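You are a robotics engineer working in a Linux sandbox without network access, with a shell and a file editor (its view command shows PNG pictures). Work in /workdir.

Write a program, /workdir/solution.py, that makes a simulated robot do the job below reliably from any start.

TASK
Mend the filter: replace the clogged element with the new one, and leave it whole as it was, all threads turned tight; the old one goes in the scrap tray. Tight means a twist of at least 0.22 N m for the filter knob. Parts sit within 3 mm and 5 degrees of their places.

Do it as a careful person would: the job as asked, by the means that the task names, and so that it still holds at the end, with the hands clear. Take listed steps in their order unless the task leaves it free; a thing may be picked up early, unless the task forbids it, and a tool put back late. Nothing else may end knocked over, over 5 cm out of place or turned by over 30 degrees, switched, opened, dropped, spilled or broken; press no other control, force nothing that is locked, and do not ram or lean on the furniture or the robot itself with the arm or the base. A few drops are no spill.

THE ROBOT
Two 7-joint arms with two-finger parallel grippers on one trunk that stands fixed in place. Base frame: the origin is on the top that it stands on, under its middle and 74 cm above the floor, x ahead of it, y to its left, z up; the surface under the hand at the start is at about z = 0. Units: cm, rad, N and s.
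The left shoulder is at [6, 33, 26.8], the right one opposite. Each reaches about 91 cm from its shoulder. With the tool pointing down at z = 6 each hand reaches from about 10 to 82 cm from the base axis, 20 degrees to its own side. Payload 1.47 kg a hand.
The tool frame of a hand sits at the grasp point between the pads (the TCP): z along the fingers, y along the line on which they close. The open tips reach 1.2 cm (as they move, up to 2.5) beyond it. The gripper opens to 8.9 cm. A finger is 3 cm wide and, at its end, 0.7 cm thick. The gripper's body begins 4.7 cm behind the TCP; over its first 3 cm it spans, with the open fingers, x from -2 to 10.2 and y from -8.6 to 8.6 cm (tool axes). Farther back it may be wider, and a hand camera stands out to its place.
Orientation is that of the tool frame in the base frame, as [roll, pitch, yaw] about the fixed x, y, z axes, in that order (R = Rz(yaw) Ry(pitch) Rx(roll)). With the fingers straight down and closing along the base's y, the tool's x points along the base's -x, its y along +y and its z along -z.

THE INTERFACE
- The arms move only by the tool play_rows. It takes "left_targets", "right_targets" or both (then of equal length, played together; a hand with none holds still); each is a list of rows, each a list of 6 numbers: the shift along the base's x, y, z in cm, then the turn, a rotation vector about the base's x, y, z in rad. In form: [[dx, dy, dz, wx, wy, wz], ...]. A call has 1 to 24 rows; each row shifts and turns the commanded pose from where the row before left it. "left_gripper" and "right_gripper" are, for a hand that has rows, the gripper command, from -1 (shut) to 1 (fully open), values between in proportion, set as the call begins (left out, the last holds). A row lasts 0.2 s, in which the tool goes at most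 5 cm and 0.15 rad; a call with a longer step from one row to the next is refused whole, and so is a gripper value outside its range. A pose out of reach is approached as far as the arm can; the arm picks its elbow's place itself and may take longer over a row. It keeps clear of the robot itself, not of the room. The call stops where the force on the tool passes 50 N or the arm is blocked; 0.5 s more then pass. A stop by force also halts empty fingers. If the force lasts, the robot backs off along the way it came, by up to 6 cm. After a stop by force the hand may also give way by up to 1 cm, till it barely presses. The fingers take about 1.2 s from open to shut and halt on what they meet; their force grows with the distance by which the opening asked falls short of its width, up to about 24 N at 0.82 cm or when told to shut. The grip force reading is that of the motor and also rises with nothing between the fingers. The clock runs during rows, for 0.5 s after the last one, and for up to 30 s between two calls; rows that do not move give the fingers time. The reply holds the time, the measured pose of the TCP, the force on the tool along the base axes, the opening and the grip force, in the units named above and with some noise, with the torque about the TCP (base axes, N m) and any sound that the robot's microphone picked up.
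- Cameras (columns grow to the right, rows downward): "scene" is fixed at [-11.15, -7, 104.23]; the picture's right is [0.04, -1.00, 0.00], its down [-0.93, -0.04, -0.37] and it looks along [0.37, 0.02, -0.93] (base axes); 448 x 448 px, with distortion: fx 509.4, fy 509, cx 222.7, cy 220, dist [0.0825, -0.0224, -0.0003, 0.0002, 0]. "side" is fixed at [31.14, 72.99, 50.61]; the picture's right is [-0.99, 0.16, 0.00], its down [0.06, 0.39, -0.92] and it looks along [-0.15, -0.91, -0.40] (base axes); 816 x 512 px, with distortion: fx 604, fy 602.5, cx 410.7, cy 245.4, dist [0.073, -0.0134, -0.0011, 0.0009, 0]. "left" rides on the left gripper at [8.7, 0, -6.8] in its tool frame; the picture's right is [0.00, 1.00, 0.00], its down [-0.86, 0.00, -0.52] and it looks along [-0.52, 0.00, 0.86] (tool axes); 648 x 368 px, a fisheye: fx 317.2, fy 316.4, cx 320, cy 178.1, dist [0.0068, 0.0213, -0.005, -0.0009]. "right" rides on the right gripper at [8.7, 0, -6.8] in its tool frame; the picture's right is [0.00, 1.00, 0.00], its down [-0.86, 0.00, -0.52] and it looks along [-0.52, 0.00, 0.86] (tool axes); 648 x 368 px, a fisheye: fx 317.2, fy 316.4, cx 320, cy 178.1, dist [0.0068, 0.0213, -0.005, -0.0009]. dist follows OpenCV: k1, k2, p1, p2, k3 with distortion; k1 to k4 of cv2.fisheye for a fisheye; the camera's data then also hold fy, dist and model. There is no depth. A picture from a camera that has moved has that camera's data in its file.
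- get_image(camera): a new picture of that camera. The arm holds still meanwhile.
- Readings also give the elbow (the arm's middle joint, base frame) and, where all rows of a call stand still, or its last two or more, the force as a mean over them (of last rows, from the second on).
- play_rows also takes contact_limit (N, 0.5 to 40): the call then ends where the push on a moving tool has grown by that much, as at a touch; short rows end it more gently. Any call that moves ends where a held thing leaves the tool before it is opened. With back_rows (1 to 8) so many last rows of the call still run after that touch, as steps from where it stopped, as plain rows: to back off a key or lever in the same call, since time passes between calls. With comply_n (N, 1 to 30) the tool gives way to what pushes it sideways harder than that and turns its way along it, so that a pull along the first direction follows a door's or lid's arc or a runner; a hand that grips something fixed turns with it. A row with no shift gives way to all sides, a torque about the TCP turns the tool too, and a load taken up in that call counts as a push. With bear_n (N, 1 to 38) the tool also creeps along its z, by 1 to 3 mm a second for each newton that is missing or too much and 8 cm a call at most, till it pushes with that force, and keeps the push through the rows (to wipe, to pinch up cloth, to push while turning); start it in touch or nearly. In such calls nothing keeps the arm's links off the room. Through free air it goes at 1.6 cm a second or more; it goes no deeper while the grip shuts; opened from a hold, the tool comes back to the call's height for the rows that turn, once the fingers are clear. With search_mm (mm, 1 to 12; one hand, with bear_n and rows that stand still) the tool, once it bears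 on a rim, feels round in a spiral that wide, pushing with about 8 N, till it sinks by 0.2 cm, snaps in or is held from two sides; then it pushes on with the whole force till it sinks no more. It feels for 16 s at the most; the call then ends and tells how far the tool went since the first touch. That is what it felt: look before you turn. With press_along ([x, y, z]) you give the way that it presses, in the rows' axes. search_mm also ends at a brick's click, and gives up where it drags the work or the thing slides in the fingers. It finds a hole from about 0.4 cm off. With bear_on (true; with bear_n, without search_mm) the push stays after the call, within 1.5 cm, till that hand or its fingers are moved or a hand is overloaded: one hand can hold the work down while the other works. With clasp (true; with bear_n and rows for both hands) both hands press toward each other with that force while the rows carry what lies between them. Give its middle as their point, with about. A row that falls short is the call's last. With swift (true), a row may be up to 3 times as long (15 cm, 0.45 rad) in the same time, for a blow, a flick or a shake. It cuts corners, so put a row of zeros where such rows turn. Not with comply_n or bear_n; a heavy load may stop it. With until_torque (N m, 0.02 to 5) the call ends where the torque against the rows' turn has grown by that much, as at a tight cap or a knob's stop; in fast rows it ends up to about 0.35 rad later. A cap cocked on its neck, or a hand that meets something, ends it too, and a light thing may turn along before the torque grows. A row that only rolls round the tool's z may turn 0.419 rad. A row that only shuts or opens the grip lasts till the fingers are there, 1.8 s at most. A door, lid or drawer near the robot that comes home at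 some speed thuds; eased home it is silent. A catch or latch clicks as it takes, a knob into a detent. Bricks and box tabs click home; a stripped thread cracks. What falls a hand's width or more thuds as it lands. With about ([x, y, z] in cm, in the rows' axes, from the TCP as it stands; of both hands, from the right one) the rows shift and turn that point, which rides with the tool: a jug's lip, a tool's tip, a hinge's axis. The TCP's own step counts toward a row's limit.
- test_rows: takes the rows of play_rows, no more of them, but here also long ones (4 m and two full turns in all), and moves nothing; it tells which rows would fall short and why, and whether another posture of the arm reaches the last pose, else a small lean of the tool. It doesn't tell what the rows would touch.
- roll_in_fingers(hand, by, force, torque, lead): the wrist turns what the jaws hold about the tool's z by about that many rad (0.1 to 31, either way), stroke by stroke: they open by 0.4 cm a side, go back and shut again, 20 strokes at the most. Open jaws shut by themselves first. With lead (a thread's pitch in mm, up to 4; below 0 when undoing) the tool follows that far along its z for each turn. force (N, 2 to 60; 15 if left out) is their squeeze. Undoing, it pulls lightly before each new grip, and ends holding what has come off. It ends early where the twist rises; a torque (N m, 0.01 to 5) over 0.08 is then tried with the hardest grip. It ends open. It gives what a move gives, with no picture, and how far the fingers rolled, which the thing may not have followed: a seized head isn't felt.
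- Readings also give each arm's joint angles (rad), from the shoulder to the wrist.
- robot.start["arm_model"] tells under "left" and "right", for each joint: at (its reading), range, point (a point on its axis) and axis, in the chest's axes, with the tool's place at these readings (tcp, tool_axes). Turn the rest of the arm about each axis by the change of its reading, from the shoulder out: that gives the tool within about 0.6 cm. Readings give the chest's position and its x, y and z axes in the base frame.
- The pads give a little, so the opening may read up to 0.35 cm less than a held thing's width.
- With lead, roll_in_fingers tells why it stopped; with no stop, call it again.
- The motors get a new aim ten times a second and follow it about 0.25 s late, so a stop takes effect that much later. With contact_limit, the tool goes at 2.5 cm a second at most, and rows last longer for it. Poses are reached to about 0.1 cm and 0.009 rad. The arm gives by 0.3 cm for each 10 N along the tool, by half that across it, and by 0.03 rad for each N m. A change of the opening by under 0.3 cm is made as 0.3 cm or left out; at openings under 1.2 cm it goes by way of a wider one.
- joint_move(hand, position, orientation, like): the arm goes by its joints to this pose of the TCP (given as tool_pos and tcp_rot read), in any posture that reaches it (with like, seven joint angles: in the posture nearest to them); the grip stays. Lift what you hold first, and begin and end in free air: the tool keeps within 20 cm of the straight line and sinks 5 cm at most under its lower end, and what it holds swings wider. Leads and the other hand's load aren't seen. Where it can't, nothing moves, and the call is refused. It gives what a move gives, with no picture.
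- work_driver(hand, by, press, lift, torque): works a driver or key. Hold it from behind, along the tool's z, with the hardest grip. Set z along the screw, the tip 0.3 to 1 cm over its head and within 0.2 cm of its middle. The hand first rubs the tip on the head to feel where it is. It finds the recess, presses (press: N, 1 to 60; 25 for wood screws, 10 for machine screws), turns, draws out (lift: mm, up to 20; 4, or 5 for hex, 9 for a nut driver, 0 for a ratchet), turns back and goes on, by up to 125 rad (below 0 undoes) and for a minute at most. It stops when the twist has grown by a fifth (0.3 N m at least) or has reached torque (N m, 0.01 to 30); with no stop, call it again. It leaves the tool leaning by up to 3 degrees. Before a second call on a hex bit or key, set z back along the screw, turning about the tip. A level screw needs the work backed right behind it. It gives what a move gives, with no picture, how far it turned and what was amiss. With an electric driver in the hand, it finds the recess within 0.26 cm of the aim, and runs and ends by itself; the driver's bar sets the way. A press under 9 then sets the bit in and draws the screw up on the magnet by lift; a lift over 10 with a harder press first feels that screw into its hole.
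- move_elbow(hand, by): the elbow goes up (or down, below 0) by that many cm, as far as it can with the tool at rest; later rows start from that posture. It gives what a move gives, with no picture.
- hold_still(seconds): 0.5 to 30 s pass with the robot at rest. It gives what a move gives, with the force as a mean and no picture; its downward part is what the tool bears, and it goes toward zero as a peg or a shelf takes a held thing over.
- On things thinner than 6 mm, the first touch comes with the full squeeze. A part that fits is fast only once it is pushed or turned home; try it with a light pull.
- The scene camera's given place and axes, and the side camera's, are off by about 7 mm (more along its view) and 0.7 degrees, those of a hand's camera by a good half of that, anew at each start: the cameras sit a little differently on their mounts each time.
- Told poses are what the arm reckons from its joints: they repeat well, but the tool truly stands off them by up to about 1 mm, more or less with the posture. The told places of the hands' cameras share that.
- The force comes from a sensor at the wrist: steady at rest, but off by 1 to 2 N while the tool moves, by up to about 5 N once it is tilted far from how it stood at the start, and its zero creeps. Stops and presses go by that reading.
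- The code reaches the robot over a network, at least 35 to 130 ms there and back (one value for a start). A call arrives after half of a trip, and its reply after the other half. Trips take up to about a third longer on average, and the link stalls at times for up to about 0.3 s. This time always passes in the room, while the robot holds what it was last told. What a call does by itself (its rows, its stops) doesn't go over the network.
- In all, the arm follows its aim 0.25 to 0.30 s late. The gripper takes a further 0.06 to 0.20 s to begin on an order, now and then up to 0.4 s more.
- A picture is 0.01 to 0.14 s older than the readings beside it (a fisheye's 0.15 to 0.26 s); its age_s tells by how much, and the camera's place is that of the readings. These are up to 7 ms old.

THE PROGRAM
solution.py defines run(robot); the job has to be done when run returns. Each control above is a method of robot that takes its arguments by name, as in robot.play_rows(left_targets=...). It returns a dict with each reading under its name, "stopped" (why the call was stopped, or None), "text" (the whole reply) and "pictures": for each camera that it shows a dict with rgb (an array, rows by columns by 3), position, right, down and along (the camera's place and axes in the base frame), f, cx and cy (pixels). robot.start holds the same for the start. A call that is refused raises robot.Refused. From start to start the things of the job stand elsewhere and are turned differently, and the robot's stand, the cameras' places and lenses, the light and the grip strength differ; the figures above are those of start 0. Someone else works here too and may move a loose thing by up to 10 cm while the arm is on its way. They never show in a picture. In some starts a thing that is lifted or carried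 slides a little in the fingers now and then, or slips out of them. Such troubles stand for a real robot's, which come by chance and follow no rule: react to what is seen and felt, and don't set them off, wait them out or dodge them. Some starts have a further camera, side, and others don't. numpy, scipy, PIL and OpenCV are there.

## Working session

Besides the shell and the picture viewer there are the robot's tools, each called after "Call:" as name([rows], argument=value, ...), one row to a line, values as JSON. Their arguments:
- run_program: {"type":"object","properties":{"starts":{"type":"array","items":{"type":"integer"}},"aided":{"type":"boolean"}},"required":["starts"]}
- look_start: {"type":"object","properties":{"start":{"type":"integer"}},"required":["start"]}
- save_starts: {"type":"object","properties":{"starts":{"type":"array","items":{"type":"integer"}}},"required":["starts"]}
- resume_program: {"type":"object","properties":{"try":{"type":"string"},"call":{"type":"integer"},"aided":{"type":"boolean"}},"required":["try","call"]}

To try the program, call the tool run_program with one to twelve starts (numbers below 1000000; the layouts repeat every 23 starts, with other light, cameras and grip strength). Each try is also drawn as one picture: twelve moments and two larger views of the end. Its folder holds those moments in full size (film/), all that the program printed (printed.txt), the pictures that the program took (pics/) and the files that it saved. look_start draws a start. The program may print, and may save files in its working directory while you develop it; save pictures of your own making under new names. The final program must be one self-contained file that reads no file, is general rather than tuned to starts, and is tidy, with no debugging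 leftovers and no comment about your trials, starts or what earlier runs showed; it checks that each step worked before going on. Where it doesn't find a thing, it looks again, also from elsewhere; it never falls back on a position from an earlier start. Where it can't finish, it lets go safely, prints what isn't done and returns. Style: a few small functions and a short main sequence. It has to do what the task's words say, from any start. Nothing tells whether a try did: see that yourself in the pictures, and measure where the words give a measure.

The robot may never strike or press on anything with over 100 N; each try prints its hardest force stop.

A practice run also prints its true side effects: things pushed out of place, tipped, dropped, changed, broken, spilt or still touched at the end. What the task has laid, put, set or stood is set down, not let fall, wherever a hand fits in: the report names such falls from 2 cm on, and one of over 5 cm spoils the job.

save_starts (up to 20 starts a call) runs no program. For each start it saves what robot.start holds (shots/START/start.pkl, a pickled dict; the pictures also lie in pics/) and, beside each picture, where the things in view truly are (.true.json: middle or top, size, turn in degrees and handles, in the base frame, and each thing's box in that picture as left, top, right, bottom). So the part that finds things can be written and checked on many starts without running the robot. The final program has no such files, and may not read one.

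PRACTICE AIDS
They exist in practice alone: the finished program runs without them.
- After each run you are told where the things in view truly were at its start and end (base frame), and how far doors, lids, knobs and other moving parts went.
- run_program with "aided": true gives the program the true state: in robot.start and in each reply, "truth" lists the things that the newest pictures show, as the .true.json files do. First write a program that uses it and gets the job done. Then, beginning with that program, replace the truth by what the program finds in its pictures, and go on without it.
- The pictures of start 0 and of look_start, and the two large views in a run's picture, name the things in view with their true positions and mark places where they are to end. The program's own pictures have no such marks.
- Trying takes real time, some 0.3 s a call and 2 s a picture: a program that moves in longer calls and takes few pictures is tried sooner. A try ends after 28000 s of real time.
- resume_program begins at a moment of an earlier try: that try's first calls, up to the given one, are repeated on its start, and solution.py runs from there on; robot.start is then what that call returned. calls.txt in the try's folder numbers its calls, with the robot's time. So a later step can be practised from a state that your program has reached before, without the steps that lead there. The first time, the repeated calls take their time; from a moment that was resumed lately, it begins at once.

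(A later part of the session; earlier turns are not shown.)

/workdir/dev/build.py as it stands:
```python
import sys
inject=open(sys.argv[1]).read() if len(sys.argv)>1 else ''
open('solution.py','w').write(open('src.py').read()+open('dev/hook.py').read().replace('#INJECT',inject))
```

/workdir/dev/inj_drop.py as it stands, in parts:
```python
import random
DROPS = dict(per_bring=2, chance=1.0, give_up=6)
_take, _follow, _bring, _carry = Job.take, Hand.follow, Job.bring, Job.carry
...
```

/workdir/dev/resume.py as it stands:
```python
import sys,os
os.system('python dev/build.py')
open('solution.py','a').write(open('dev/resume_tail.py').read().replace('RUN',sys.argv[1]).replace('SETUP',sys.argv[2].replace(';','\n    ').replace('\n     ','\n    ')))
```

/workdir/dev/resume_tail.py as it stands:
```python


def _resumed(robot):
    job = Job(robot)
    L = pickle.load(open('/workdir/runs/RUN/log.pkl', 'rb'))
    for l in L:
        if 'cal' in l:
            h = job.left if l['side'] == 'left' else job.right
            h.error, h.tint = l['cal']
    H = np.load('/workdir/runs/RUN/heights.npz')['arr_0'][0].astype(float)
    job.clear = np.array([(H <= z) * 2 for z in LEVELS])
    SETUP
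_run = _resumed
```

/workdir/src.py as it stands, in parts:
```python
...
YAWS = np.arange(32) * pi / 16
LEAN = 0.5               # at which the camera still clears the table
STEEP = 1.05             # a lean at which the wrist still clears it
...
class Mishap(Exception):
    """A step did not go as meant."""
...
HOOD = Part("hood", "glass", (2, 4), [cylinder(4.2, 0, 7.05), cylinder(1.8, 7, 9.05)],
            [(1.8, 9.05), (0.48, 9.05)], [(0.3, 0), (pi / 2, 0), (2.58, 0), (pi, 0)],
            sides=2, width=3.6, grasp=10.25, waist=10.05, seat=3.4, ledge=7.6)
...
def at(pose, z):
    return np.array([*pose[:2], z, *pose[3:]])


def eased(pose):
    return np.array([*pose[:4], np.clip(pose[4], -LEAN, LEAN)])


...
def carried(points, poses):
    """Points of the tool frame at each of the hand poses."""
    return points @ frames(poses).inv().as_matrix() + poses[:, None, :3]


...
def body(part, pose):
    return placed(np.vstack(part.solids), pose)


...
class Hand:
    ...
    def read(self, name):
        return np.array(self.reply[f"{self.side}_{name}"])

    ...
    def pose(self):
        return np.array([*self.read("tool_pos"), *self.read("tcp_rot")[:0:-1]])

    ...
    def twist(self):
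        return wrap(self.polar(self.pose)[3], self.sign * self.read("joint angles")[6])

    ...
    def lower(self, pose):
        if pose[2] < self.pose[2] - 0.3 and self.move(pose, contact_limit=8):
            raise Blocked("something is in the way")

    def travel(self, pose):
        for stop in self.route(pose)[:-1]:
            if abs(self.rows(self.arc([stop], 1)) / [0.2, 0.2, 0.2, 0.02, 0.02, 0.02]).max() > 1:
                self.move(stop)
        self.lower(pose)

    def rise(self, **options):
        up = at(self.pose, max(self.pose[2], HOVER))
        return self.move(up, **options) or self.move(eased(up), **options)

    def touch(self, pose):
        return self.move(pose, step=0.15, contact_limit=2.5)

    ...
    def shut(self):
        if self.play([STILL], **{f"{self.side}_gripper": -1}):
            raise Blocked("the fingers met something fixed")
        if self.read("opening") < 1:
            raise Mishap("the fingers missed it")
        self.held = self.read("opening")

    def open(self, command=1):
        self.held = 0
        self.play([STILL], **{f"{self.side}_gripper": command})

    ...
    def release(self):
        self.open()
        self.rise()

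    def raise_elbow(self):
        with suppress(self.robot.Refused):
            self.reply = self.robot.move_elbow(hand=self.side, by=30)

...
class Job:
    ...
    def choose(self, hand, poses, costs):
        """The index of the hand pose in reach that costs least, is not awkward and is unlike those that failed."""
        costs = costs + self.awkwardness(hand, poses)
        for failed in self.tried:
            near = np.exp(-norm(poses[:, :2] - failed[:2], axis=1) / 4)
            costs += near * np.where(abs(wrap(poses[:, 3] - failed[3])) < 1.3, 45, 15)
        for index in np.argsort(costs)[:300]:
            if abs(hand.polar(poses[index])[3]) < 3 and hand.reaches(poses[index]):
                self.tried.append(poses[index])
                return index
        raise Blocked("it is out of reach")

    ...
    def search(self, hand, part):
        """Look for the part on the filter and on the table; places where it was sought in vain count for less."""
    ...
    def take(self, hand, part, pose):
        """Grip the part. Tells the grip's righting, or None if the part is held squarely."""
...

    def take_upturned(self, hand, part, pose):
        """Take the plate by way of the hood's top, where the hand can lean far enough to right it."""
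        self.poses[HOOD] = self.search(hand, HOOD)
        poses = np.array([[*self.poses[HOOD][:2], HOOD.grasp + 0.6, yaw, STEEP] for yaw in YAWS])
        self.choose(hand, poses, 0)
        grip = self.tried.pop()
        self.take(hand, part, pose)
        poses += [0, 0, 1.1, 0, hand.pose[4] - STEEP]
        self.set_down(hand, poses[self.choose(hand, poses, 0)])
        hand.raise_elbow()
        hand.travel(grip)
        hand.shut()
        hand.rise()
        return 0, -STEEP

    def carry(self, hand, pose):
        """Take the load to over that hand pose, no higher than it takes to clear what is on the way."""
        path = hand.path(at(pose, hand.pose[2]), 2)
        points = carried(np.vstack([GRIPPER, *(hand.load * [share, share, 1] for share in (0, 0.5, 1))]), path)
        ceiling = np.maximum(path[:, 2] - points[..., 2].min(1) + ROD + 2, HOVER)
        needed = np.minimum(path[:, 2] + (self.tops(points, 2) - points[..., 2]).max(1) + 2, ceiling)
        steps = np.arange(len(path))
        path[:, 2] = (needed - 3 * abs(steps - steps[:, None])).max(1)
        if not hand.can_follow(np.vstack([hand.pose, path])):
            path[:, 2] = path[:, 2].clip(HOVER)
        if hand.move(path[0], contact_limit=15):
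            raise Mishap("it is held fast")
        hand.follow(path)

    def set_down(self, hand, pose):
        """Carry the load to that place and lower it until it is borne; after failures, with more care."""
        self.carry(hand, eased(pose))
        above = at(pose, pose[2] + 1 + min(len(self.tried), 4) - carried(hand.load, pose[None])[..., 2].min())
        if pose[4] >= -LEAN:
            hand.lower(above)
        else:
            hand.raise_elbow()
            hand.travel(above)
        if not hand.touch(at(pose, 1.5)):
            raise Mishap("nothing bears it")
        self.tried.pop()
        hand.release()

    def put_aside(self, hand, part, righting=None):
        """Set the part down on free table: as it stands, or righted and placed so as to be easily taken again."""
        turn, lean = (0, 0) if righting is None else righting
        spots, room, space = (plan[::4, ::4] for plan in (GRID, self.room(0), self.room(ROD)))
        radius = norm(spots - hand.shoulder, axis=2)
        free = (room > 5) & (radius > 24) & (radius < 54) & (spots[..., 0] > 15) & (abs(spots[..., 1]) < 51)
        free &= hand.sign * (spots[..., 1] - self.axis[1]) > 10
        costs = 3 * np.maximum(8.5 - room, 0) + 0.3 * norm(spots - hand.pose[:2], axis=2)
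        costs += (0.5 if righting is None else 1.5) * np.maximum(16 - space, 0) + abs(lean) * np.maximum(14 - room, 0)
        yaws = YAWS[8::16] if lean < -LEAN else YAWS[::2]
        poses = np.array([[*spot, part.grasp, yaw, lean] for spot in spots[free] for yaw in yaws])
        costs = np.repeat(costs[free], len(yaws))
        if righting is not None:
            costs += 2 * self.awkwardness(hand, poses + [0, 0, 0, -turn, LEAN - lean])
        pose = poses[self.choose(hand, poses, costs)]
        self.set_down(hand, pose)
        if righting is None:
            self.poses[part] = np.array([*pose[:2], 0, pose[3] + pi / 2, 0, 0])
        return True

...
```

```bash
cd /workdir && python - <<'E'
s=open('src.py').read()
old=s[s.index("    def set_down("):s.index("    def put_aside(")]
new='''    def set_down(self, hand, pose, floor=0):
        """Carry the load to that place and lower it until it is borne; after failures, with more care."""
        self.carry(hand, eased(pose))
        gap = carried(hand.load, pose[None])[..., 2].min() - floor
        above = at(pose, pose[2] - gap + 1 + min(len(self.tried), 4))
        if pose[4] >= -LEAN:
            hand.lower(above)
        else:
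            hand.raise_elbow()
            hand.travel(above)
        if not hand.touch(at(pose, floor + 1.5)):
            raise Mishap("nothing bears it")
        self.tried.pop()
        hand.release()

'''
s=s.replace(old,new)
old=s[s.index("    def take_upturned("):s.index("    def carry(")]
new='''    def take_upturned(self, hand, part, pose):
        """Take the plate by way of the hood's top, where the hand can lean far enough to right it."""
        self.poses[HOOD] = self.search(hand, HOOD)
        top = body(HOOD, self.poses[HOOD])[:, 2].max()
        poses = np.array([[*self.poses[HOOD][:2], top + 1.8, yaw, STEEP] for yaw in YAWS])
        self.choose(hand, poses, 0)
        grip = self.tried.pop()
        self.take(hand, part, pose)
        poses[:, [2, 4]] = top + part.grasp, hand.pose[4]
        self.set_down(hand, poses[self.choose(hand, poses, 0)], top)
        hand.raise_elbow()
        hand.travel(grip)
        hand.shut()
        hand.rise()
        return 0, -STEEP

'''
s=s.replace(old,new)
s=s.replace("self.tried.append(poses[index])","self.tried.append(poses[index].copy())")
open('src.py','w').write(s)
E
python dev/resume.py 030_start68 "flip_test(job)"; cat dev/t_flip2.py >> solution.py
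```

```text
(no output)
```

Call:
resume_program(try="030_start68", call=159, aided=true)

```text
start 68: the program ran to its end; ended at 1697 s after 750 calls; force stops 0; side effects: none; picture: runs/047_start68/film.png
truly, at the start (base frame, cm): new element middle [41.5, 19.5, 2.8], turned -10.0 degrees; hold-down plate middle [32.3, -5.0, 9.7], turned -90.0 degrees; filter hood middle [32.3, -5.0, 7.9], turned -90.0 degrees; filter knob middle [32.3, -5.0, 14.0], turned -90.0 degrees; clogged element middle [32.3, -5.0, 6.2], turned -90.0 degrees; tray top [35.8, -38.0, 0.4], turned -90.0 degrees; leaflet middle [56.3, -13.4, 13.3], turned -87.0 degrees; scrap tray middle [35.8, -38.0, 1.8], turned -90.0 degrees
truly, at the end (base frame, cm): new element middle [41.5, 19.5, 2.8], turned -10.0 degrees; hold-down plate middle [32.1, 38.0, 0.8], turned -169.0 degrees; filter hood middle [30.1, 15.9, 4.5], turned -79.0 degrees; filter knob middle [20.0, 7.9, 1.5], turned 90.0 degrees; clogged element middle [32.3, -5.0, 6.2], turned -90.0 degrees; tray top [35.8, -38.0, 0.4], turned -90.0 degrees; tool box lid middle [65.2, 42.0, 16.7], turned to -0.0 degrees (shut 0.0, open 105.0); scrap tray middle [35.8, -38.0, 1.8], turned -90.0 degrees; tool box middle [65.3, 42.0, 6.2], turned -87.0 degrees
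truly, parts that move: tool box lid turns from 0 (shut) to 105 (open) degrees: -0 at the start, -0 to -0 on the way, -0 at the end
```

```bash
cd /workdir; cut -c1-200 runs/047_start68/log.txt | grep -v "carry z\|confirm\|out of reach, appr\|STATE begin" | head -130
```

```text
314 touch True z 2.70 to 1.50 
322    STATE inverted [31.97 36.04 20.93  0.01 -0.01] [ 0.3 -0.4 -0.3] 8.88 truth [38.1, 32.2, 0.8] yaw -158.0 tilt 180
342 search plate [37.94 32.34  1.6   0.    3.14  0.  ] mid [37.94 32.34  0.8 ] truth [38.1, 32.2, 0.8] yaw -158.0 tilt 180 cpu 9.6
372 search hood [30.11 15.91  0.    0.    0.    0.  ] mid [30.11 15.91  4.53] truth [30.1, 15.9, 4.5] yaw -79.0 tilt 0 cpu 12.3
372 choose [30.11 15.91 10.85  1.57  1.05] twist 2.19 of 32 tests 13 
372 choose [37.94 32.34  2.9   1.18  0.  ] twist 1.20 of 96 tests 1 
397 take plate lean 0.00 held 5.4 at [37.94 32.12  2.93  1.18 -0.  ] 
397 choose [30.11 15.91 11.95  5.69 -0.  ] twist 0.03 of 32 tests 1 
406 touch True z 11.92 to 10.55 
427    STATE regripped [30.   15.96 21.05  1.57  0.5 ] [ 0.  -0.3 -1.2] 5.25 truth [30.0, 16.3, 20.1] yaw 104.0 tilt 148
427 truth [30.1, 15.9, 4.5] yaw -79.0 tilt 0
427 choose [30.   40.    2.9   1.57 -1.05] twist 1.29 of 286 tests 2 
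451 touch True z 2.41 to 1.50 
479 search plate [29.65 39.79  0.    0.    0.    0.  ] mid [29.65 39.79  0.8 ] truth [29.9, 39.7, 0.8] yaw -109.0 tilt 0 cpu 10.2
479 choose [29.65 39.79  2.9   0.2   0.  ] twist -0.08 of 96 tests 8 
503 take plate True held 2.13 at [29.85 39.71  2.97  0.2   0.  ] 
503 choose [32.   40.    2.9   0.39  0.  ] twist 0.13 of 2288 tests 1 
510 touch True z 2.97 to 1.50 
547 touch True z 2.97 to 1.50 
556    STATE inverted [32.03 35.91 20.89  0.01  0.01] [ 0.2 -0.5 -0.3] 8.88 truth [27.2, 40.4, 0.8] yaw -65.0 tilt 180
575 search plate [26.96 40.46  1.6   0.    3.14  0.  ] mid [26.96 40.46  0.8 ] truth [27.2, 40.4, 0.8] yaw -65.0 tilt 180 cpu 10.5
606 search hood [30.05 16.    0.    0.    0.    0.  ] mid [30.05 16.    4.53] truth [30.1, 15.9, 4.5] yaw -79.0 tilt 0 cpu 12.5
606 choose [30.05 16.   10.85  1.57  1.05] twist 2.19 of 32 tests 14 
606 choose [26.96 40.46  2.9   0.39  0.5 ] twist 0.05 of 96 tests 1 
633 take plate lean 0.50 held 5.37 at [27.13 40.44  2.86  0.39  0.5 ] 
633 choose [30.05 16.   11.95  5.69  0.5 ] twist 0.03 of 32 tests 1 
642 touch True z 11.92 to 10.55 
662    STATE regripped [30.11 16.04 20.94  1.57  0.5 ] [ 0.   0.  -1.2] 5.16 truth [30.1, 16.5, 20.1] yaw -124.0 tilt 148
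662 truth [30.1, 15.9, 4.5] yaw -79.0 tilt 0
662 choose [30.   40.    2.9   1.57 -1.05] twist 1.29 of 286 tests 2 
686 touch True z 2.43 to 1.50 
714 search plate [29.69 39.57  0.    0.    0.    0.  ] mid [29.69 39.57  0.8 ] truth [29.9, 39.6, 0.8] yaw 114.0 tilt 0 cpu 9.4
714 choose [29.69 39.57  2.9   0.2   0.  ] twist -0.07 of 96 tests 8 
738 take plate True held 2.13 at [29.83 39.63  2.86  0.19  0.  ] 
738 choose [32.   40.    2.9   0.39  0.  ] twist 0.13 of 2288 tests 1 
744 touch True z 2.88 to 1.50 
782 touch True z 2.89 to 1.50 
791    STATE inverted [31.98 36.04 20.95 -0.    0.  ] [ 0.5 -0.2 -0.3] 8.85 truth [41.4, 38.3, 0.8] yaw 70.0 tilt 180
810 search plate [41.18 38.46  1.6   0.    3.14  0.  ] mid [41.18 38.46  0.8 ] truth [41.4, 38.3, 0.8] yaw 70.0 tilt 180 cpu 11.0
842 search hood [30.09 15.89  0.    0.    0.    0.  ] mid [30.09 15.89  4.53] truth [30.1, 15.9, 4.5] yaw -79.0 tilt 0 cpu 11.6
842 choose [30.09 15.89 10.85  1.57  1.05] twist 2.19 of 32 tests 14 
842 choose [41.18 38.46  2.9   0.98  0.  ] twist 0.83 of 96 tests 1 
866 take plate lean 0.00 held 5.19 at [41.29 38.5   2.89  0.98  0.01] 
866 choose [30.09 15.89 11.95  5.69  0.01] twist 0.03 of 32 tests 1 
876 touch True z 11.92 to 10.55 
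896    STATE regripped [30.12 15.75 21.04  1.57  0.5 ] [ 0.  -0.1 -0.9] 4.95 truth [30.1, 16.3, 20.3] yaw -19.0 tilt 148
896 truth [30.1, 15.9, 4.5] yaw -79.0 tilt 0
896 choose [30.   40.    2.9   1.57 -1.05] twist 1.29 of 286 tests 2 
920 touch True z 2.45 to 1.50 
948 search plate [30.05 39.15  0.    0.    0.    0.  ] mid [30.05 39.15  0.8 ] truth [30.4, 39.1, 0.8] yaw 41.0 tilt 0 cpu 9.7
948 choose [30.05 39.15  2.9   0.2   0.  ] twist -0.05 of 96 tests 8 
972 take plate True held 2.13 at [30.34 39.19  2.9   0.19  0.  ] 
972 choose [32.   40.    2.9   0.39  0.  ] twist 0.13 of 2288 tests 1 
978 touch True z 2.91 to 1.50 
1018 touch True z 2.86 to 1.50 
1026    STATE inverted [32.04 35.86 21.01  0.    0.01] [ 0.  -0.3 -0.2] 8.85 truth [24.1, 27.6, 2.7] yaw -177.0 tilt 88
1045 search plate [25.61 29.12  1.6   0.    3.14  0.  ] mid [25.61 29.12  0.8 ] truth [24.1, 27.6, 2.7] yaw -177.0 tilt 88 cpu 10.3
1076 search hood [30.08 15.91  0.    0.    0.    0.  ] mid [30.08 15.91  4.53] truth [30.1, 15.9, 4.5] yaw -79.0 tilt 0 cpu 11.7
1076 choose [30.08 15.91 10.85  1.57  1.05] twist 2.19 of 32 tests 14 
1076 choose [25.61 29.12  2.9   1.18  0.5 ] twist 1.37 of 96 tests 1 
1102 take plate lean 0.50 held 5.37 at [25.7  29.18  2.92  1.17  0.5 ] 
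1102 choose [30.08 15.91 11.95  5.69  0.5 ] twist 0.03 of 32 tests 1 
1110 touch True z 11.95 to 10.55 
1130    STATE regripped [30.01 15.94 21.02  1.58  0.5 ] [-0.5 -0.4 -0.7] 5.28 truth [30.1, 16.4, 20.2] yaw -30.0 tilt 149
1130 truth [30.1, 15.9, 4.5] yaw -79.0 tilt 0
1130 choose [30.   40.    2.9   1.57 -1.05] twist 1.29 of 286 tests 2 
1154 touch True z 2.40 to 1.50 
1182 search plate [29.53 39.74  0.    0.    0.    0.  ] mid [29.53 39.74  0.8 ] truth [29.8, 39.7, 0.8] yaw 26.0 tilt 0 cpu 9.0
1182 choose [29.53 39.74  2.9   0.2   0.  ] twist -0.08 of 96 tests 8 
1205 take plate True held 2.13 at [29.73 39.65  2.9   0.2   0.  ] 
1205 choose [32.   40.    2.9   0.39  0.  ] twist 0.13 of 2288 tests 1 
1212 touch True z 2.89 to 1.50 
1250 touch True z 2.89 to 1.50 
1258    STATE inverted [32.05 36.06 21.    0.01 -0.  ] [ 0.  -0.1  0.1] 8.88 truth [39.5, 29.4, 0.8] yaw 159.0 tilt 180
1279 search plate [39.41 29.55  1.6   0.    3.14  0.  ] mid [39.41 29.55  0.8 ] truth [39.5, 29.4, 0.8] yaw 159.0 tilt 180 cpu 10.4
1311 search hood [30.09 15.87  0.    0.    0.    0.  ] mid [30.09 15.87  4.53] truth [30.1, 15.9, 4.5] yaw -79.0 tilt 0 cpu 12.8
1311 choose [30.09 15.87 10.85  1.57  1.05] twist 2.19 of 32 tests 14 
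1311 choose [39.41 29.55  2.9   1.57  0.  ] twist 1.67 of 96 tests 1 
1338 take plate lean 0.00 held 4.95 at [39.44 29.36  2.89  1.57 -0.  ] 
1338 choose [30.09 15.87 11.95  5.69 -0.  ] twist 0.03 of 32 tests 1 
1348 touch True z 11.91 to 10.55 
1369    STATE regripped [30.06 15.88 21.03  1.56  0.5 ] [ 0.2 -0.2 -1. ] 5.25 truth [30.1, 16.3, 20.2] yaw 29.0 tilt 149
1369 truth [30.1, 15.9, 4.5] yaw -79.0 tilt 0
1369 choose [30.   40.    2.9   1.57 -1.05] twist 1.29 of 286 tests 2 
1393 touch True z 2.41 to 1.50 
1423 search plate [30.   39.39  0.    0.    0.    0.  ] mid [30.   39.39  0.8 ] truth [30.2, 39.3, 0.8] yaw -21.0 tilt 0 cpu 10.5
1423 choose [30.   39.39  2.9   0.2   0.  ] twist -0.06 of 96 tests 8 
1448 take plate True held 2.13 at [30.06 39.24  2.9   0.19  0.  ] 
1448 choose [32.   40.    2.9   0.39  0.  ] twist 0.13 of 2288 tests 1 
1454 touch True z 2.91 to 1.50 
1492 touch True z 3.04 to 1.50 
1501    STATE inverted [32.01 36.03 21.08  0.01  0.  ] [-0.1  0.   0.4] 8.88 truth [33.4, 44.3, 0.8] yaw -155.0 tilt 180
1521 search plate [33.11 44.43  1.6   0.    3.14  0.  ] mid [33.11 44.43  0.8 ] truth [33.4, 44.3, 0.8] yaw -155.0 tilt 180 cpu 9.8
1552 search hood [30.14 15.86  0.    0.    0.    0.  ] mid [30.14 15.86  4.53] truth [30.1, 15.9, 4.5] yaw -79.0 tilt 0 cpu 11.9
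1552 choose [30.14 15.86 10.85  1.37  1.05] twist 1.99 of 32 tests 14 
1552 choose [33.11 44.43  2.9   0.39  0.  ] twist -0.01 of 96 tests 1 
1578 take plate lean 0.00 held 5.37 at [33.24 44.37  2.98  0.4  -0.  ] 
1578 choose [30.14 15.86 11.95  5.69 -0.  ] twist 0.03 of 32 tests 1 
1586 touch True z 12.00 to 10.55 
1608    STATE regripped [30.01 15.82 20.96  1.38  0.49] [-0.2  0.2 -0.9] 4.95 truth [30.2, 16.3, 20.2] yaw 150.0 tilt 148
1608 truth [30.1, 15.9, 4.5] yaw -79.0 tilt 0
1608 choose [30.   40.    2.9   1.57 -1.05] twist 1.29 of 286 tests 2 
1632 touch True z 2.45 to 1.50 
1662 search plate [29.88 38.46  0.    0.    0.    0.  ] mid [29.88 38.46  0.8 ] truth [30.1, 38.4, 0.8] yaw -158.0 tilt 0 cpu 10.1
1662 choose [29.88 38.46  2.9   0.2   0.  ] twist -0.03 of 96 tests 8 
1686 take plate True held 2.16 at [30.03 38.49  2.98  0.2  -0.  ] 
1686 choose [32.  38.   2.9  0.   0. ] twist -0.19 of 2288 tests 1 
1692 touch True z 3.00 to 1.50 
1697    STATE end [32.01 38.   20.96  0.    0.  ] [ 0.1 -0.1  0.4] 8.88 truth [32.1, 38.0, 0.8] yaw -169.0 tilt 0
1697 torques [] 0
1697 END 190 MB
```

```bash
cd /workdir && cp src.py dev/src_v12.py && sed -i 's/give_up=6/give_up=9/' dev/inj_drop.py && python dev/build.py dev/inj_drop.py
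```

```text
(no output)
```

Call:
run_program(starts=[0,1,2,3,4,6,7,8,10,12,13,14], aided=true)

```text
start 0: the program ran to its end; ended at 3460 s after 1993 calls; force stops 0; side effects: lf hood was dropped, not set down; lf clogged was dropped, not set down; lf plate was dropped, not set down; picture: runs/048_start0/film.png
truly, at the start (base frame, cm): new element middle [18.7, 21.7, 2.8], turned -18.0 degrees; hold-down plate middle [22.3, 0.0, 9.7], turned -90.0 degrees; filter hood middle [22.3, 0.0, 7.9], turned -90.0 degrees; filter knob middle [22.3, 0.0, 14.0], turned -90.0 degrees; clogged element middle [22.3, 0.0, 6.2], turned -90.0 degrees; tray top [25.8, -33.0, 0.4], turned -90.0 degrees; leaflet middle [50.8, -4.7, 13.3], turned -87.0 degrees; scrap tray middle [25.8, -33.0, 1.8], turned -90.0 degrees; tool box lid middle [55.2, 47.0, 16.7], turned to -0.0 degrees (shut 0.0, open 105.0)
truly, at the end (base frame, cm): new element middle [22.3, 0.0, 6.2], turned 54.0 degrees; hold-down plate middle [22.4, 0.0, 9.7], turned -123.0 degrees; filter hood middle [22.3, -0.1, 7.9], turned 21.0 degrees; filter knob middle [22.3, 0.0, 13.9], turned 88.0 degrees; clogged element middle [28.6, -33.5, 3.2], turned -6.0 degrees; tray top [25.8, -33.0, 0.4], turned -90.0 degrees; tool box lid middle [55.9, 47.0, 16.7], turned to -0.0 degrees (shut 0.0, open 105.0); scrap tray middle [25.8, -33.0, 1.8], turned -90.0 degrees; tool box middle [56.0, 47.0, 6.2], turned -85.0 degrees
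truly, parts that move: tool box lid turns from 0 (shut) to 105 (open) degrees: -0 at the start, -0 to -0 on the way, -0 at the end

start 1: the program ran to its end; ended at 2622 s after 1544 calls; force stops 0; side effects: lf clogged was dropped, not set down; lf hood was dropped, not set down; lf plate was dropped, not set down; picture: runs/048_start1/film.png
truly, at the start (base frame, cm): new element middle [31.2, 32.9, 2.8], turned -50.0 degrees; hold-down plate middle [32.3, 5.0, 9.7], turned -90.0 degrees; filter hood middle [32.3, 5.0, 7.9], turned -90.0 degrees; filter knob middle [32.3, 5.0, 14.0], turned -90.0 degrees; clogged element middle [32.3, 5.0, 6.2], turned -90.0 degrees; tray top [35.8, -28.0, 0.4], turned -90.0 degrees; leaflet middle [55.3, 3.7, 13.3], turned -94.0 degrees; scrap tray middle [35.8, -28.0, 1.8], turned -90.0 degrees
truly, at the end (base frame, cm): new element middle [32.4, 5.0, 6.2], turned -23.0 degrees; hold-down plate middle [32.3, 4.9, 9.7], turned 65.0 degrees; filter hood middle [32.4, 5.0, 7.9], turned 85.0 degrees; filter knob middle [32.3, 5.0, 13.9], turned 92.0 degrees; clogged element middle [35.5, -31.2, 3.2], turned 6.0 degrees; tray top [35.8, -27.9, 0.4], turned -90.0 degrees; scrap tray middle [35.8, -27.9, 1.8], turned -90.0 degrees; tool box lid middle [65.2, 52.0, 16.7], turned to -0.0 degrees (shut 0.0, open 105.0)
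truly, parts that move: tool box lid turns from 0 (shut) to 105 (open) degrees: -0 at the start, -0 to -0 on the way, -0 at the end

start 2: the program ran to its end; ended at 2623 s after 1556 calls; force stops 1, the hardest at 50 N; side effects: lf clogged was dropped, not set down; lf hood was dropped, not set down; lf plate was dropped, not set down; picture: runs/048_start2/film.png
truly, at the start (base frame, cm): new element middle [35.8, -0.8, 2.8], turned 97.0 degrees; hold-down plate middle [22.3, -5.0, 9.7], turned -90.0 degrees; filter hood middle [22.3, -5.0, 7.9], turned -90.0 degrees; filter knob middle [22.3, -5.0, 14.0], turned -90.0 degrees; clogged element middle [22.3, -5.0, 6.2], turned -90.0 degrees; tray top [25.8, -38.0, 0.4], turned -90.0 degrees; leaflet middle [53.9, -7.1, 13.3], turned -96.0 degrees
truly, at the end (base frame, cm): new element middle [22.3, -4.9, 6.2], turned -123.0 degrees; hold-down plate middle [22.4, -5.0, 9.7], turned -45.0 degrees; filter hood middle [22.4, -5.0, 7.9], turned -75.0 degrees; filter knob middle [22.3, -5.0, 13.9], turned -90.0 degrees; clogged element middle [26.6, -35.8, 3.2], turned 162.0 degrees; tray top [25.8, -38.0, 0.4], turned -90.0 degrees; tool box lid middle [55.2, 42.0, 16.7], turned to -0.0 degrees (shut 0.0, open 105.0); scrap tray middle [25.8, -38.0, 1.8], turned -90.0 degrees; tool box middle [55.3, 42.0, 6.2], turned -87.0 degrees
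truly, parts that move: tool box lid turns from 0 (shut) to 105 (open) degrees: -0 at the start, -0 to -0 on the way, -0 at the end

start 3: the program ran to its end; ended at 3199 s after 2179 calls; force stops 0; side effects: lf plate was dropped, not set down; lf hood was dropped, not set down; picture: runs/048_start3/film.png
truly, at the start (base frame, cm): new element middle [24.4, 31.2, 2.8], turned -164.0 degrees; hold-down plate middle [22.3, 5.0, 9.7], turned -90.0 degrees; filter hood middle [22.3, 5.0, 7.9], turned -90.0 degrees; filter knob middle [22.3, 5.0, 14.0], turned -90.0 degrees; clogged element middle [22.3, 5.0, 6.2], turned -90.0 degrees; tray top [25.8, -28.0, 0.4], turned -90.0 degrees; leaflet middle [50.8, 8.1, 13.3], turned -94.0 degrees
truly, at the end (base frame, cm): new element middle [22.3, 5.1, 6.2], turned -138.0 degrees; hold-down plate middle [22.3, 5.0, 9.7], turned 126.0 degrees; filter hood middle [21.1, 33.5, 4.2], turned -14.0 degrees; filter knob middle [22.3, 5.0, 14.0], turned -56.0 degrees; clogged element middle [26.9, -27.7, 3.2], turned 49.0 degrees; tray top [25.8, -28.0, 0.4], turned -90.0 degrees; tool box lid middle [55.2, 52.0, 16.7], turned to -0.0 degrees (shut 0.0, open 105.0); scrap tray middle [25.8, -28.0, 1.8], turned -90.0 degrees; tool box middle [55.3, 52.0, 6.2], turned -87.0 degrees
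truly, parts that move: tool box lid turns from 0 (shut) to 105 (open) degrees: -0 at the start, -0 to -0 on the way, -0 at the end

start 4: the program ran to its end; ended at 4304 s after 2589 calls; force stops 0; side effects: lf clogged was dropped, not set down; lf plate was dropped, not set down; lf hood was dropped, not set down; picture: runs/048_start4/film.png
truly, at the start (base frame, cm): new element middle [10.3, 22.1, 2.8], turned 82.0 degrees; hold-down plate middle [27.3, 10.0, 9.7], turned -90.0 degrees; filter hood middle [27.3, 10.0, 7.9], turned -90.0 degrees; filter knob middle [27.3, 10.0, 14.0], turned -90.0 degrees; clogged element middle [27.3, 10.0, 6.2], turned -90.0 degrees; tray top [30.8, -23.0, 0.4], turned -90.0 degrees; leaflet middle [46.8, 11.5, 13.3], turned -91.0 degrees; scrap tray middle [30.8, -23.0, 1.8], turned -90.0 degrees
truly, at the end (base frame, cm): new element middle [27.3, 10.0, 6.2], turned -106.0 degrees; hold-down plate middle [35.0, 4.9, 0.8], turned -21.0 degrees; filter hood middle [27.4, 10.0, 7.9], turned -115.0 degrees; filter knob middle [27.3, 10.0, 13.9], turned -95.0 degrees; clogged element middle [34.2, -23.7, 3.1], turned 11.0 degrees; tray top [30.8, -23.0, 0.4], turned -90.0 degrees; tool box lid middle [60.2, 57.0, 16.7], turned to -0.0 degrees (shut 0.0, open 105.0); scrap tray middle [30.8, -23.0, 1.8], turned -90.0 degrees; tool box middle [60.3, 57.0, 6.2], turned -87.0 degrees
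truly, parts that move: tool box lid turns from 0 (shut) to 105 (open) degrees: -0 at the start, -0 to -0 on the way, -0 at the end

start 6: the program ran to its end; ended at 2087 s after 1558 calls; force stops 0; side effects: lf clogged was dropped, not set down; lf plate was dropped, not set down; lf hood was dropped, not set down; picture: runs/048_start6/film.png
truly, at the start (base frame, cm): new element middle [30.2, 38.0, 2.8], turned -160.0 degrees; hold-down plate middle [27.3, 10.0, 9.7], turned -90.0 degrees; filter hood middle [27.3, 10.0, 7.9], turned -90.0 degrees; filter knob middle [27.3, 10.0, 14.0], turned -90.0 degrees; clogged element middle [27.3, 10.0, 6.2], turned -90.0 degrees; tray top [30.8, -23.0, 0.4], turned -90.0 degrees; leaflet middle [53.7, 2.3, 13.3], turned -77.0 degrees; tool box lid middle [60.2, 57.0, 16.7], turned to -0.0 degrees (shut 0.0, open 105.0)
truly, at the end (base frame, cm): new element middle [27.3, 10.0, 6.2], turned 79.0 degrees; hold-down plate middle [27.3, 10.0, 9.7], turned -156.0 degrees; filter hood middle [27.3, 10.0, 7.9], turned -169.0 degrees; filter knob middle [39.0, 22.9, 0.9], turned 31.0 degrees; clogged element middle [31.0, -23.0, 3.2], turned -73.0 degrees; tray top [30.8, -23.0, 0.4], turned -90.0 degrees; leaflet middle [54.0, 2.3, 13.3], turned -78.0 degrees; scrap tray middle [30.8, -23.0, 1.8], turned -90.0 degrees; tool box middle [60.3, 57.0, 6.2], turned -87.0 degrees; tool box lid middle [60.2, 57.0, 16.7], turned to -0.0 degrees (shut 0.0, open 105.0)
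truly, parts that move: tool box lid turns from 0 (shut) to 105 (open) degrees: -0 at the start, -0 to -0 on the way, -0 at the end

start 7: the program ran to its end; ended at 3129 s after 1907 calls; force stops 0; side effects: lf hood was dropped, not set down; lf plate was dropped, not set down; picture: runs/048_start7/film.png
truly, at the start (base frame, cm): new element middle [28.4, 35.0, 2.8], turned -42.0 degrees; hold-down plate middle [22.3, 0.0, 9.7], turned -90.0 degrees; filter hood middle [22.3, 0.0, 7.9], turned -90.0 degrees; filter knob middle [22.3, 0.0, 14.0], turned -90.0 degrees; clogged element middle [22.3, 0.0, 6.2], turned -90.0 degrees; tray top [25.8, -33.0, 0.4], turned -90.0 degrees; leaflet middle [51.3, -3.0, 13.3], turned -83.0 degrees; scrap tray middle [25.8, -33.0, 1.8], turned -90.0 degrees; tool box lid middle [55.2, 47.0, 16.7], turned to -0.0 degrees (shut 0.0, open 105.0)
truly, at the end (base frame, cm): new element middle [22.3, 0.0, 6.2], turned 141.0 degrees; hold-down plate middle [22.3, 0.0, 9.7], turned -44.0 degrees; filter hood middle [22.3, 0.0, 7.9], turned 159.0 degrees; filter knob middle [22.3, 0.0, 13.9], turned 86.0 degrees; clogged element middle [29.4, -33.6, 3.2], turned -134.0 degrees; tray top [25.8, -33.0, 0.4], turned -90.0 degrees; tool box lid middle [55.2, 47.0, 16.7], turned to -0.0 degrees (shut 0.0, open 105.0); scrap tray middle [25.8, -33.0, 1.8], turned -90.0 degrees; tool box middle [55.3, 47.0, 6.2], turned -87.0 degrees
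truly, parts that move: tool box lid turns from 0 (shut) to 105 (open) degrees: -0 at the start, -0 to -0 on the way, -0 at the end

start 8: the program ran to its end; ended at 2893 s after 1792 calls; force stops 1, the hardest at 55 N; side effects: lf hood on the floor; lf hood was dropped, not set down; lf plate was dropped, not set down; picture: runs/048_start8/film.png
truly, at the start (base frame, cm): new element middle [30.9, 16.2, 2.8], turned 154.0 degrees; hold-down plate middle [22.3, 0.0, 9.7], turned -90.0 degrees; filter hood middle [22.3, 0.0, 7.9], turned -90.0 degrees; filter knob middle [22.3, 0.0, 14.0], turned -90.0 degrees; clogged element middle [22.3, 0.0, 6.2], turned -90.0 degrees; tray top [25.8, -33.0, 0.4], turned -90.0 degrees; leaflet middle [52.4, -2.7, 13.3], turned -96.0 degrees; scrap tray middle [25.8, -33.0, 1.8], turned -90.0 degrees
truly, at the end (base frame, cm): new element middle [22.4, 0.0, 6.2], turned 154.0 degrees; hold-down plate middle [22.3, 0.0, 9.7], turned -152.0 degrees; filter hood middle [29.2, 82.0, -69.3], turned -84.0 degrees; filter knob middle [22.3, 0.0, 14.0], turned -56.0 degrees; clogged element middle [28.2, -31.3, 3.2], turned -157.0 degrees; tray top [25.8, -33.0, 0.4], turned -90.0 degrees; tool box lid middle [55.2, 47.0, 16.7], turned to -0.0 degrees (shut 0.0, open 105.0); scrap tray middle [25.8, -33.0, 1.8], turned -90.0 degrees; tool box middle [55.3, 47.0, 6.2], turned -87.0 degrees
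truly, parts that move: tool box lid turns from 0 (shut) to 105 (open) degrees: -0 at the start, -0 to -0 on the way, -0 at the end

start 10: the program ran to its end; ended at 2264 s after 1386 calls; force stops 0; side effects: none; picture: runs/048_start10/film.png
truly, at the start (base frame, cm): new element middle [14.9, 10.6, 2.8], turned -162.0 degrees; hold-down plate middle [27.3, 0.0, 9.7], turned -90.0 degrees; filter hood middle [27.3, 0.0, 7.9], turned -90.0 degrees; filter knob middle [27.3, 0.0, 14.0], turned -90.0 degrees; clogged element middle [27.3, 0.0, 6.2], turned -90.0 degrees; tray top [30.8, -33.0, 0.4], turned -90.0 degrees; leaflet middle [57.5, -4.0, 13.3], turned -84.0 degrees; scrap tray middle [30.8, -33.0, 1.8], turned -90.0 degrees
truly, at the end (base frame, cm): new element middle [27.3, 0.0, 6.2], turned -19.0 degrees; hold-down plate middle [27.3, 0.1, 9.7], turned -90.0 degrees; filter hood middle [27.3, 0.0, 7.9], turned -152.0 degrees; filter knob middle [27.3, 0.0, 13.9], turned 91.0 degrees; clogged element middle [33.1, -33.3, 3.2], turned -122.0 degrees; tray top [30.8, -33.0, 0.4], turned -90.0 degrees; scrap tray middle [30.8, -33.0, 1.8], turned -90.0 degrees; tool box lid middle [60.2, 47.0, 16.7], turned to -0.0 degrees (shut 0.0, open 105.0); tool box middle [60.3, 47.0, 6.2], turned -87.0 degrees
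truly, parts that move: tool box lid turns from 0 (shut) to 105 (open) degrees: -0 at the start, -0 to -0 on the way, -0 at the end

start 12: the program ran to its end; ended at 2747 s after 1691 calls; force stops 0; side effects: lf hood was dropped, not set down; lf clogged was dropped, not set down; lf plate was dropped, not set down; picture: runs/048_start12/film.png
truly, at the start (base frame, cm): new element middle [28.8, 34.6, 2.8], turned -166.0 degrees; hold-down plate middle [27.3, 5.0, 9.7], turned -90.0 degrees; filter hood middle [27.3, 5.0, 7.9], turned -90.0 degrees; filter knob middle [27.3, 5.0, 14.0], turned -90.0 degrees; clogged element middle [27.3, 5.0, 6.2], turned -90.0 degrees; tray top [30.8, -28.0, 0.4], turned -90.0 degrees; leaflet middle [57.7, -3.1, 13.3], turned -102.0 degrees; tool box lid middle [60.2, 52.0, 16.7], turned to -0.0 degrees (shut 0.0, open 105.0); scrap tray middle [30.8, -28.0, 1.8], turned -90.0 degrees; tool box middle [60.3, 52.0, 6.2], turned -87.0 degrees
truly, at the end (base frame, cm): new element middle [27.2, 5.0, 6.2], turned -168.0 degrees; hold-down plate middle [27.4, 5.0, 9.7], turned 43.0 degrees; filter hood middle [27.4, 4.9, 7.9], turned 71.0 degrees; filter knob middle [27.3, 5.0, 13.9], turned 90.0 degrees; clogged element middle [30.3, -27.0, 3.2], turned 34.0 degrees; tray top [30.8, -28.0, 0.4], turned -90.0 degrees; tool box lid middle [60.2, 52.0, 16.7], turned to -0.0 degrees (shut 0.0, open 105.0); scrap tray middle [30.8, -28.0, 1.8], turned -90.0 degrees; tool box middle [60.3, 52.0, 6.2], turned -87.0 degrees
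truly, parts that move: tool box lid turns from 0 (shut) to 105 (open) degrees: -0 at the start, -0 to -0 on the way, -0 at the end

start 13: the program ran to its end; ended at 2970 s after 1726 calls; force stops 0; side effects: lf plate was dropped, not set down; lf hood was dropped, not set down; lf clogged was dropped, not set down; picture: runs/048_start13/film.png
truly, at the start (base frame, cm): new element middle [15.3, 18.6, 2.8], turned 5.0 degrees; hold-down plate middle [22.3, 5.0, 9.7], turned -90.0 degrees; filter hood middle [22.3, 5.0, 7.9], turned -90.0 degrees; filter knob middle [22.3, 5.0, 14.0], turned -90.0 degrees; clogged element middle [22.3, 5.0, 6.2], turned -90.0 degrees; tray top [25.8, -28.0, 0.4], turned -90.0 degrees; leaflet middle [46.2, 5.2, 13.3], turned -108.0 degrees; scrap tray middle [25.8, -28.0, 1.8], turned -90.0 degrees
truly, at the end (base frame, cm): new element middle [22.4, 5.1, 6.2], turned -153.0 degrees; hold-down plate middle [22.4, 4.9, 9.7], turned -100.0 degrees; filter hood middle [22.3, 4.9, 7.9], turned -42.0 degrees; filter knob middle [22.3, 5.0, 13.9], turned 53.0 degrees; clogged element middle [26.0, -25.9, 3.2], turned -90.0 degrees; tray top [25.8, -28.0, 0.4], turned -90.0 degrees; tool box lid middle [55.2, 52.0, 16.7], turned to -0.0 degrees (shut 0.0, open 105.0); scrap tray middle [25.8, -28.0, 1.8], turned -90.0 degrees; tool box middle [55.3, 52.0, 6.2], turned -87.0 degrees
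truly, parts that move: tool box lid turns from 0 (shut) to 105 (open) degrees: -0 at the start, -0 to -0 on the way, -0 at the end

start 14: the program ran to its end; ended at 2521 s after 1489 calls; force stops 0; side effects: lf clogged was dropped, not set down; picture: runs/048_start14/film.png
truly, at the start (base frame, cm): new element middle [26.8, 40.0, 2.8], turned -73.0 degrees; hold-down plate middle [27.3, 5.0, 9.7], turned -90.0 degrees; filter hood middle [27.3, 5.0, 7.9], turned -90.0 degrees; filter knob middle [27.3, 5.0, 14.0], turned -90.0 degrees; clogged element middle [27.3, 5.0, 6.2], turned -90.0 degrees; tray top [30.8, -28.0, 0.4], turned -90.0 degrees; leaflet middle [56.8, 5.3, 13.3], turned -102.0 degrees; tool box lid middle [60.2, 52.0, 16.7], turned to -0.0 degrees (shut 0.0, open 105.0); scrap tray middle [30.8, -28.0, 1.8], turned -90.0 degrees
truly, at the end (base frame, cm): new element middle [27.3, 5.0, 6.2], turned 87.0 degrees; hold-down plate middle [27.2, 4.9, 9.7], turned -114.0 degrees; filter hood middle [27.3, 5.0, 7.9], turned 177.0 degrees; filter knob middle [27.3, 5.0, 13.9], turned -93.0 degrees; clogged element middle [27.4, -25.3, 3.2], turned -9.0 degrees; tray top [30.8, -28.0, 0.4], turned -90.0 degrees; tool box lid middle [60.2, 52.0, 16.7], turned to -0.0 degrees (shut 0.0, open 105.0); scrap tray middle [30.8, -28.0, 1.8], turned -90.0 degrees; tool box middle [60.3, 52.0, 6.2], turned -87.0 degrees
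truly, parts that move: tool box lid turns from 0 (shut) to 105 (open) degrees: -0 at the start, -0 to -0 on the way, -0 at the end
```

```bash
cd /workdir; grep -c DROP runs/048*/log.txt | tr '\n' ' '; echo; grep -H "LOST\|CRASH\|Stopped\|leant\|stops so far" runs/048*/log.txt | cut -c1-260; echo; grep -c "1.05\] twist.*of 32" runs/048*/log.txt | tr '\n' ' '; echo; grep -h "The " runs/048*/log.txt | cut -d' ' -f2- | cut -c1-90 | sort | uniq -c | sort -rn | head -40
```

```text
runs/048_start0/log.txt:16 runs/048_start1/log.txt:15 runs/048_start10/log.txt:16 runs/048_start12/log.txt:13 runs/048_start13/log.txt:15 runs/048_start14/log.txt:15 runs/048_start2/log.txt:14 runs/048_start3/log.txt:16 runs/048_start4/log.txt:15 runs/048_start6/log.txt:16 runs/048_start7/log.txt:16 runs/048_start8/log.txt:14 
runs/048_start1/log.txt:1461    >> ['the left wrist leant on something, up to 56 N', 'hardest press of base, trunk or arm so far: 55 N', 'stops so far: 1', 'stopped in row 17 (left hand): the arm was blocked (hand on something outside); the commanded pose is n
runs/048_start1/log.txt:1462    >> ['the left wrist leant on something, up to 14 N']
runs/048_start1/log.txt:1658    >> ['the left wrist leant on something, up to 12 N', 'stops so far: 2', 'stopped in row 18 (left hand): the arm was blocked (hand on something outside); the commanded pose is now the ']
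runs/048_start1/log.txt:1660    >> ['the left wrist leant on something, up to 10 N']
runs/048_start1/log.txt:1661    >> ['the left wrist leant on something, up to 4 N']
runs/048_start2/log.txt:858    >> ['stops so far: 1, the hardest at 50 N', 'stopped in row 18 (left hand): the force on the tool passed its limit at 50 N (the readings are from after the']
runs/048_start3/log.txt:2916 LOST hood truth [21.1, 33.5, 4.2] yaw -14.0 tilt 90
runs/048_start4/log.txt:1194 LOST hood truth [34.5, 15.8, 5.1] yaw -149.0 tilt 124
runs/048_start4/log.txt:3360 LOST plate truth [35.0, 4.9, 0.8] yaw -21.0 tilt 180
runs/048_start6/log.txt:2074 LOST knob truth [38.9, 22.9, 4.6] yaw 31.0 tilt 101
runs/048_start6/log.txt:2083 Stopped: the arm fell short. Not done: close filter.
runs/048_start7/log.txt:2444    >> ['stops so far: 1', "stopped in row 2 (left hand): the arm was blocked (arm near the robot's body); the commanded pose is now the m"]
runs/048_start8/log.txt:1288    >> ['stops so far: 1, the hardest at 55 N', 'stopped in row 2 (left hand): the force on the tool passed its limit at 55 N (the readings are from after the ']
runs/048_start8/log.txt:2529 LOST hood truth [29.2, 82.0, -69.3] yaw -84.0 tilt 148

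runs/048_start0/log.txt:0 runs/048_start1/log.txt:3 runs/048_start10/log.txt:1 runs/048_start12/log.txt:1 runs/048_start13/log.txt:3 runs/048_start14/log.txt:0 runs/048_start2/log.txt:3 runs/048_start3/log.txt:2 runs/048_start4/log.txt:11 runs/048_start6/log.txt:0 runs/048_start7/log.txt:0 runs/048_start8/log.txt:3 
     48 The knob: dropped on purpose.
     47 The hood: dropped on purpose.
     44 The plate: dropped on purpose.
     23 The new element: dropped on purpose.
     22 The hood: it is no longer where it was.
     19 The old element: dropped on purpose.
     18 The new element: it is no longer where it was.
     16 The plate: something is in the way.
     16 The knob: the arm fell short.
     15 The old element: it is no longer where it was.
     10 The plate: it is no longer where it was.
      9 The plate: the fingers missed it.
      9 The plate: it slipped out of the fingers.
      8 The hood: it slipped out of the fingers.
      8 The hood: it is out of reach.
      4 The plate: nothing bears it.
      4 The knob: it slipped out of the fingers.
      4 The hood: the fingers missed it.
      3 The new element: the arm fell short.
      3 The new element: it is held fast.
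      3 The knob bears a twist of 0.41 N m.
      2 The knob bears a twist of 0.51 N m.
      1 The plate: the arm fell short.
      1 The old element: something is in the way.
      1 The old element: it slipped out of the fingers.
      1 The old element: it is held fast.
      1 The new element: stopped in row 2 (left hand): the force on the tool passed its limit at 5
      1 The new element: something is in the way.
      1 The new element: it slipped out of the fingers.
      1 The knob: it is out of reach.
      1 The knob: it is no longer where it was.
      1 The knob bears a twist of 0.47 N m.
      1 The knob bears a twist of 0.45 N m.
      1 The knob bears a twist of 0.43 N m.
      1 The knob bears a twist of 0.42 N m.
      1 The knob bears a twist of 0.40 N m.
      1 The knob bears a twist of 0.39 N m.
      1 The hood: stopped in row 2 (left hand): the arm was blocked (arm near the robot's body); t
```

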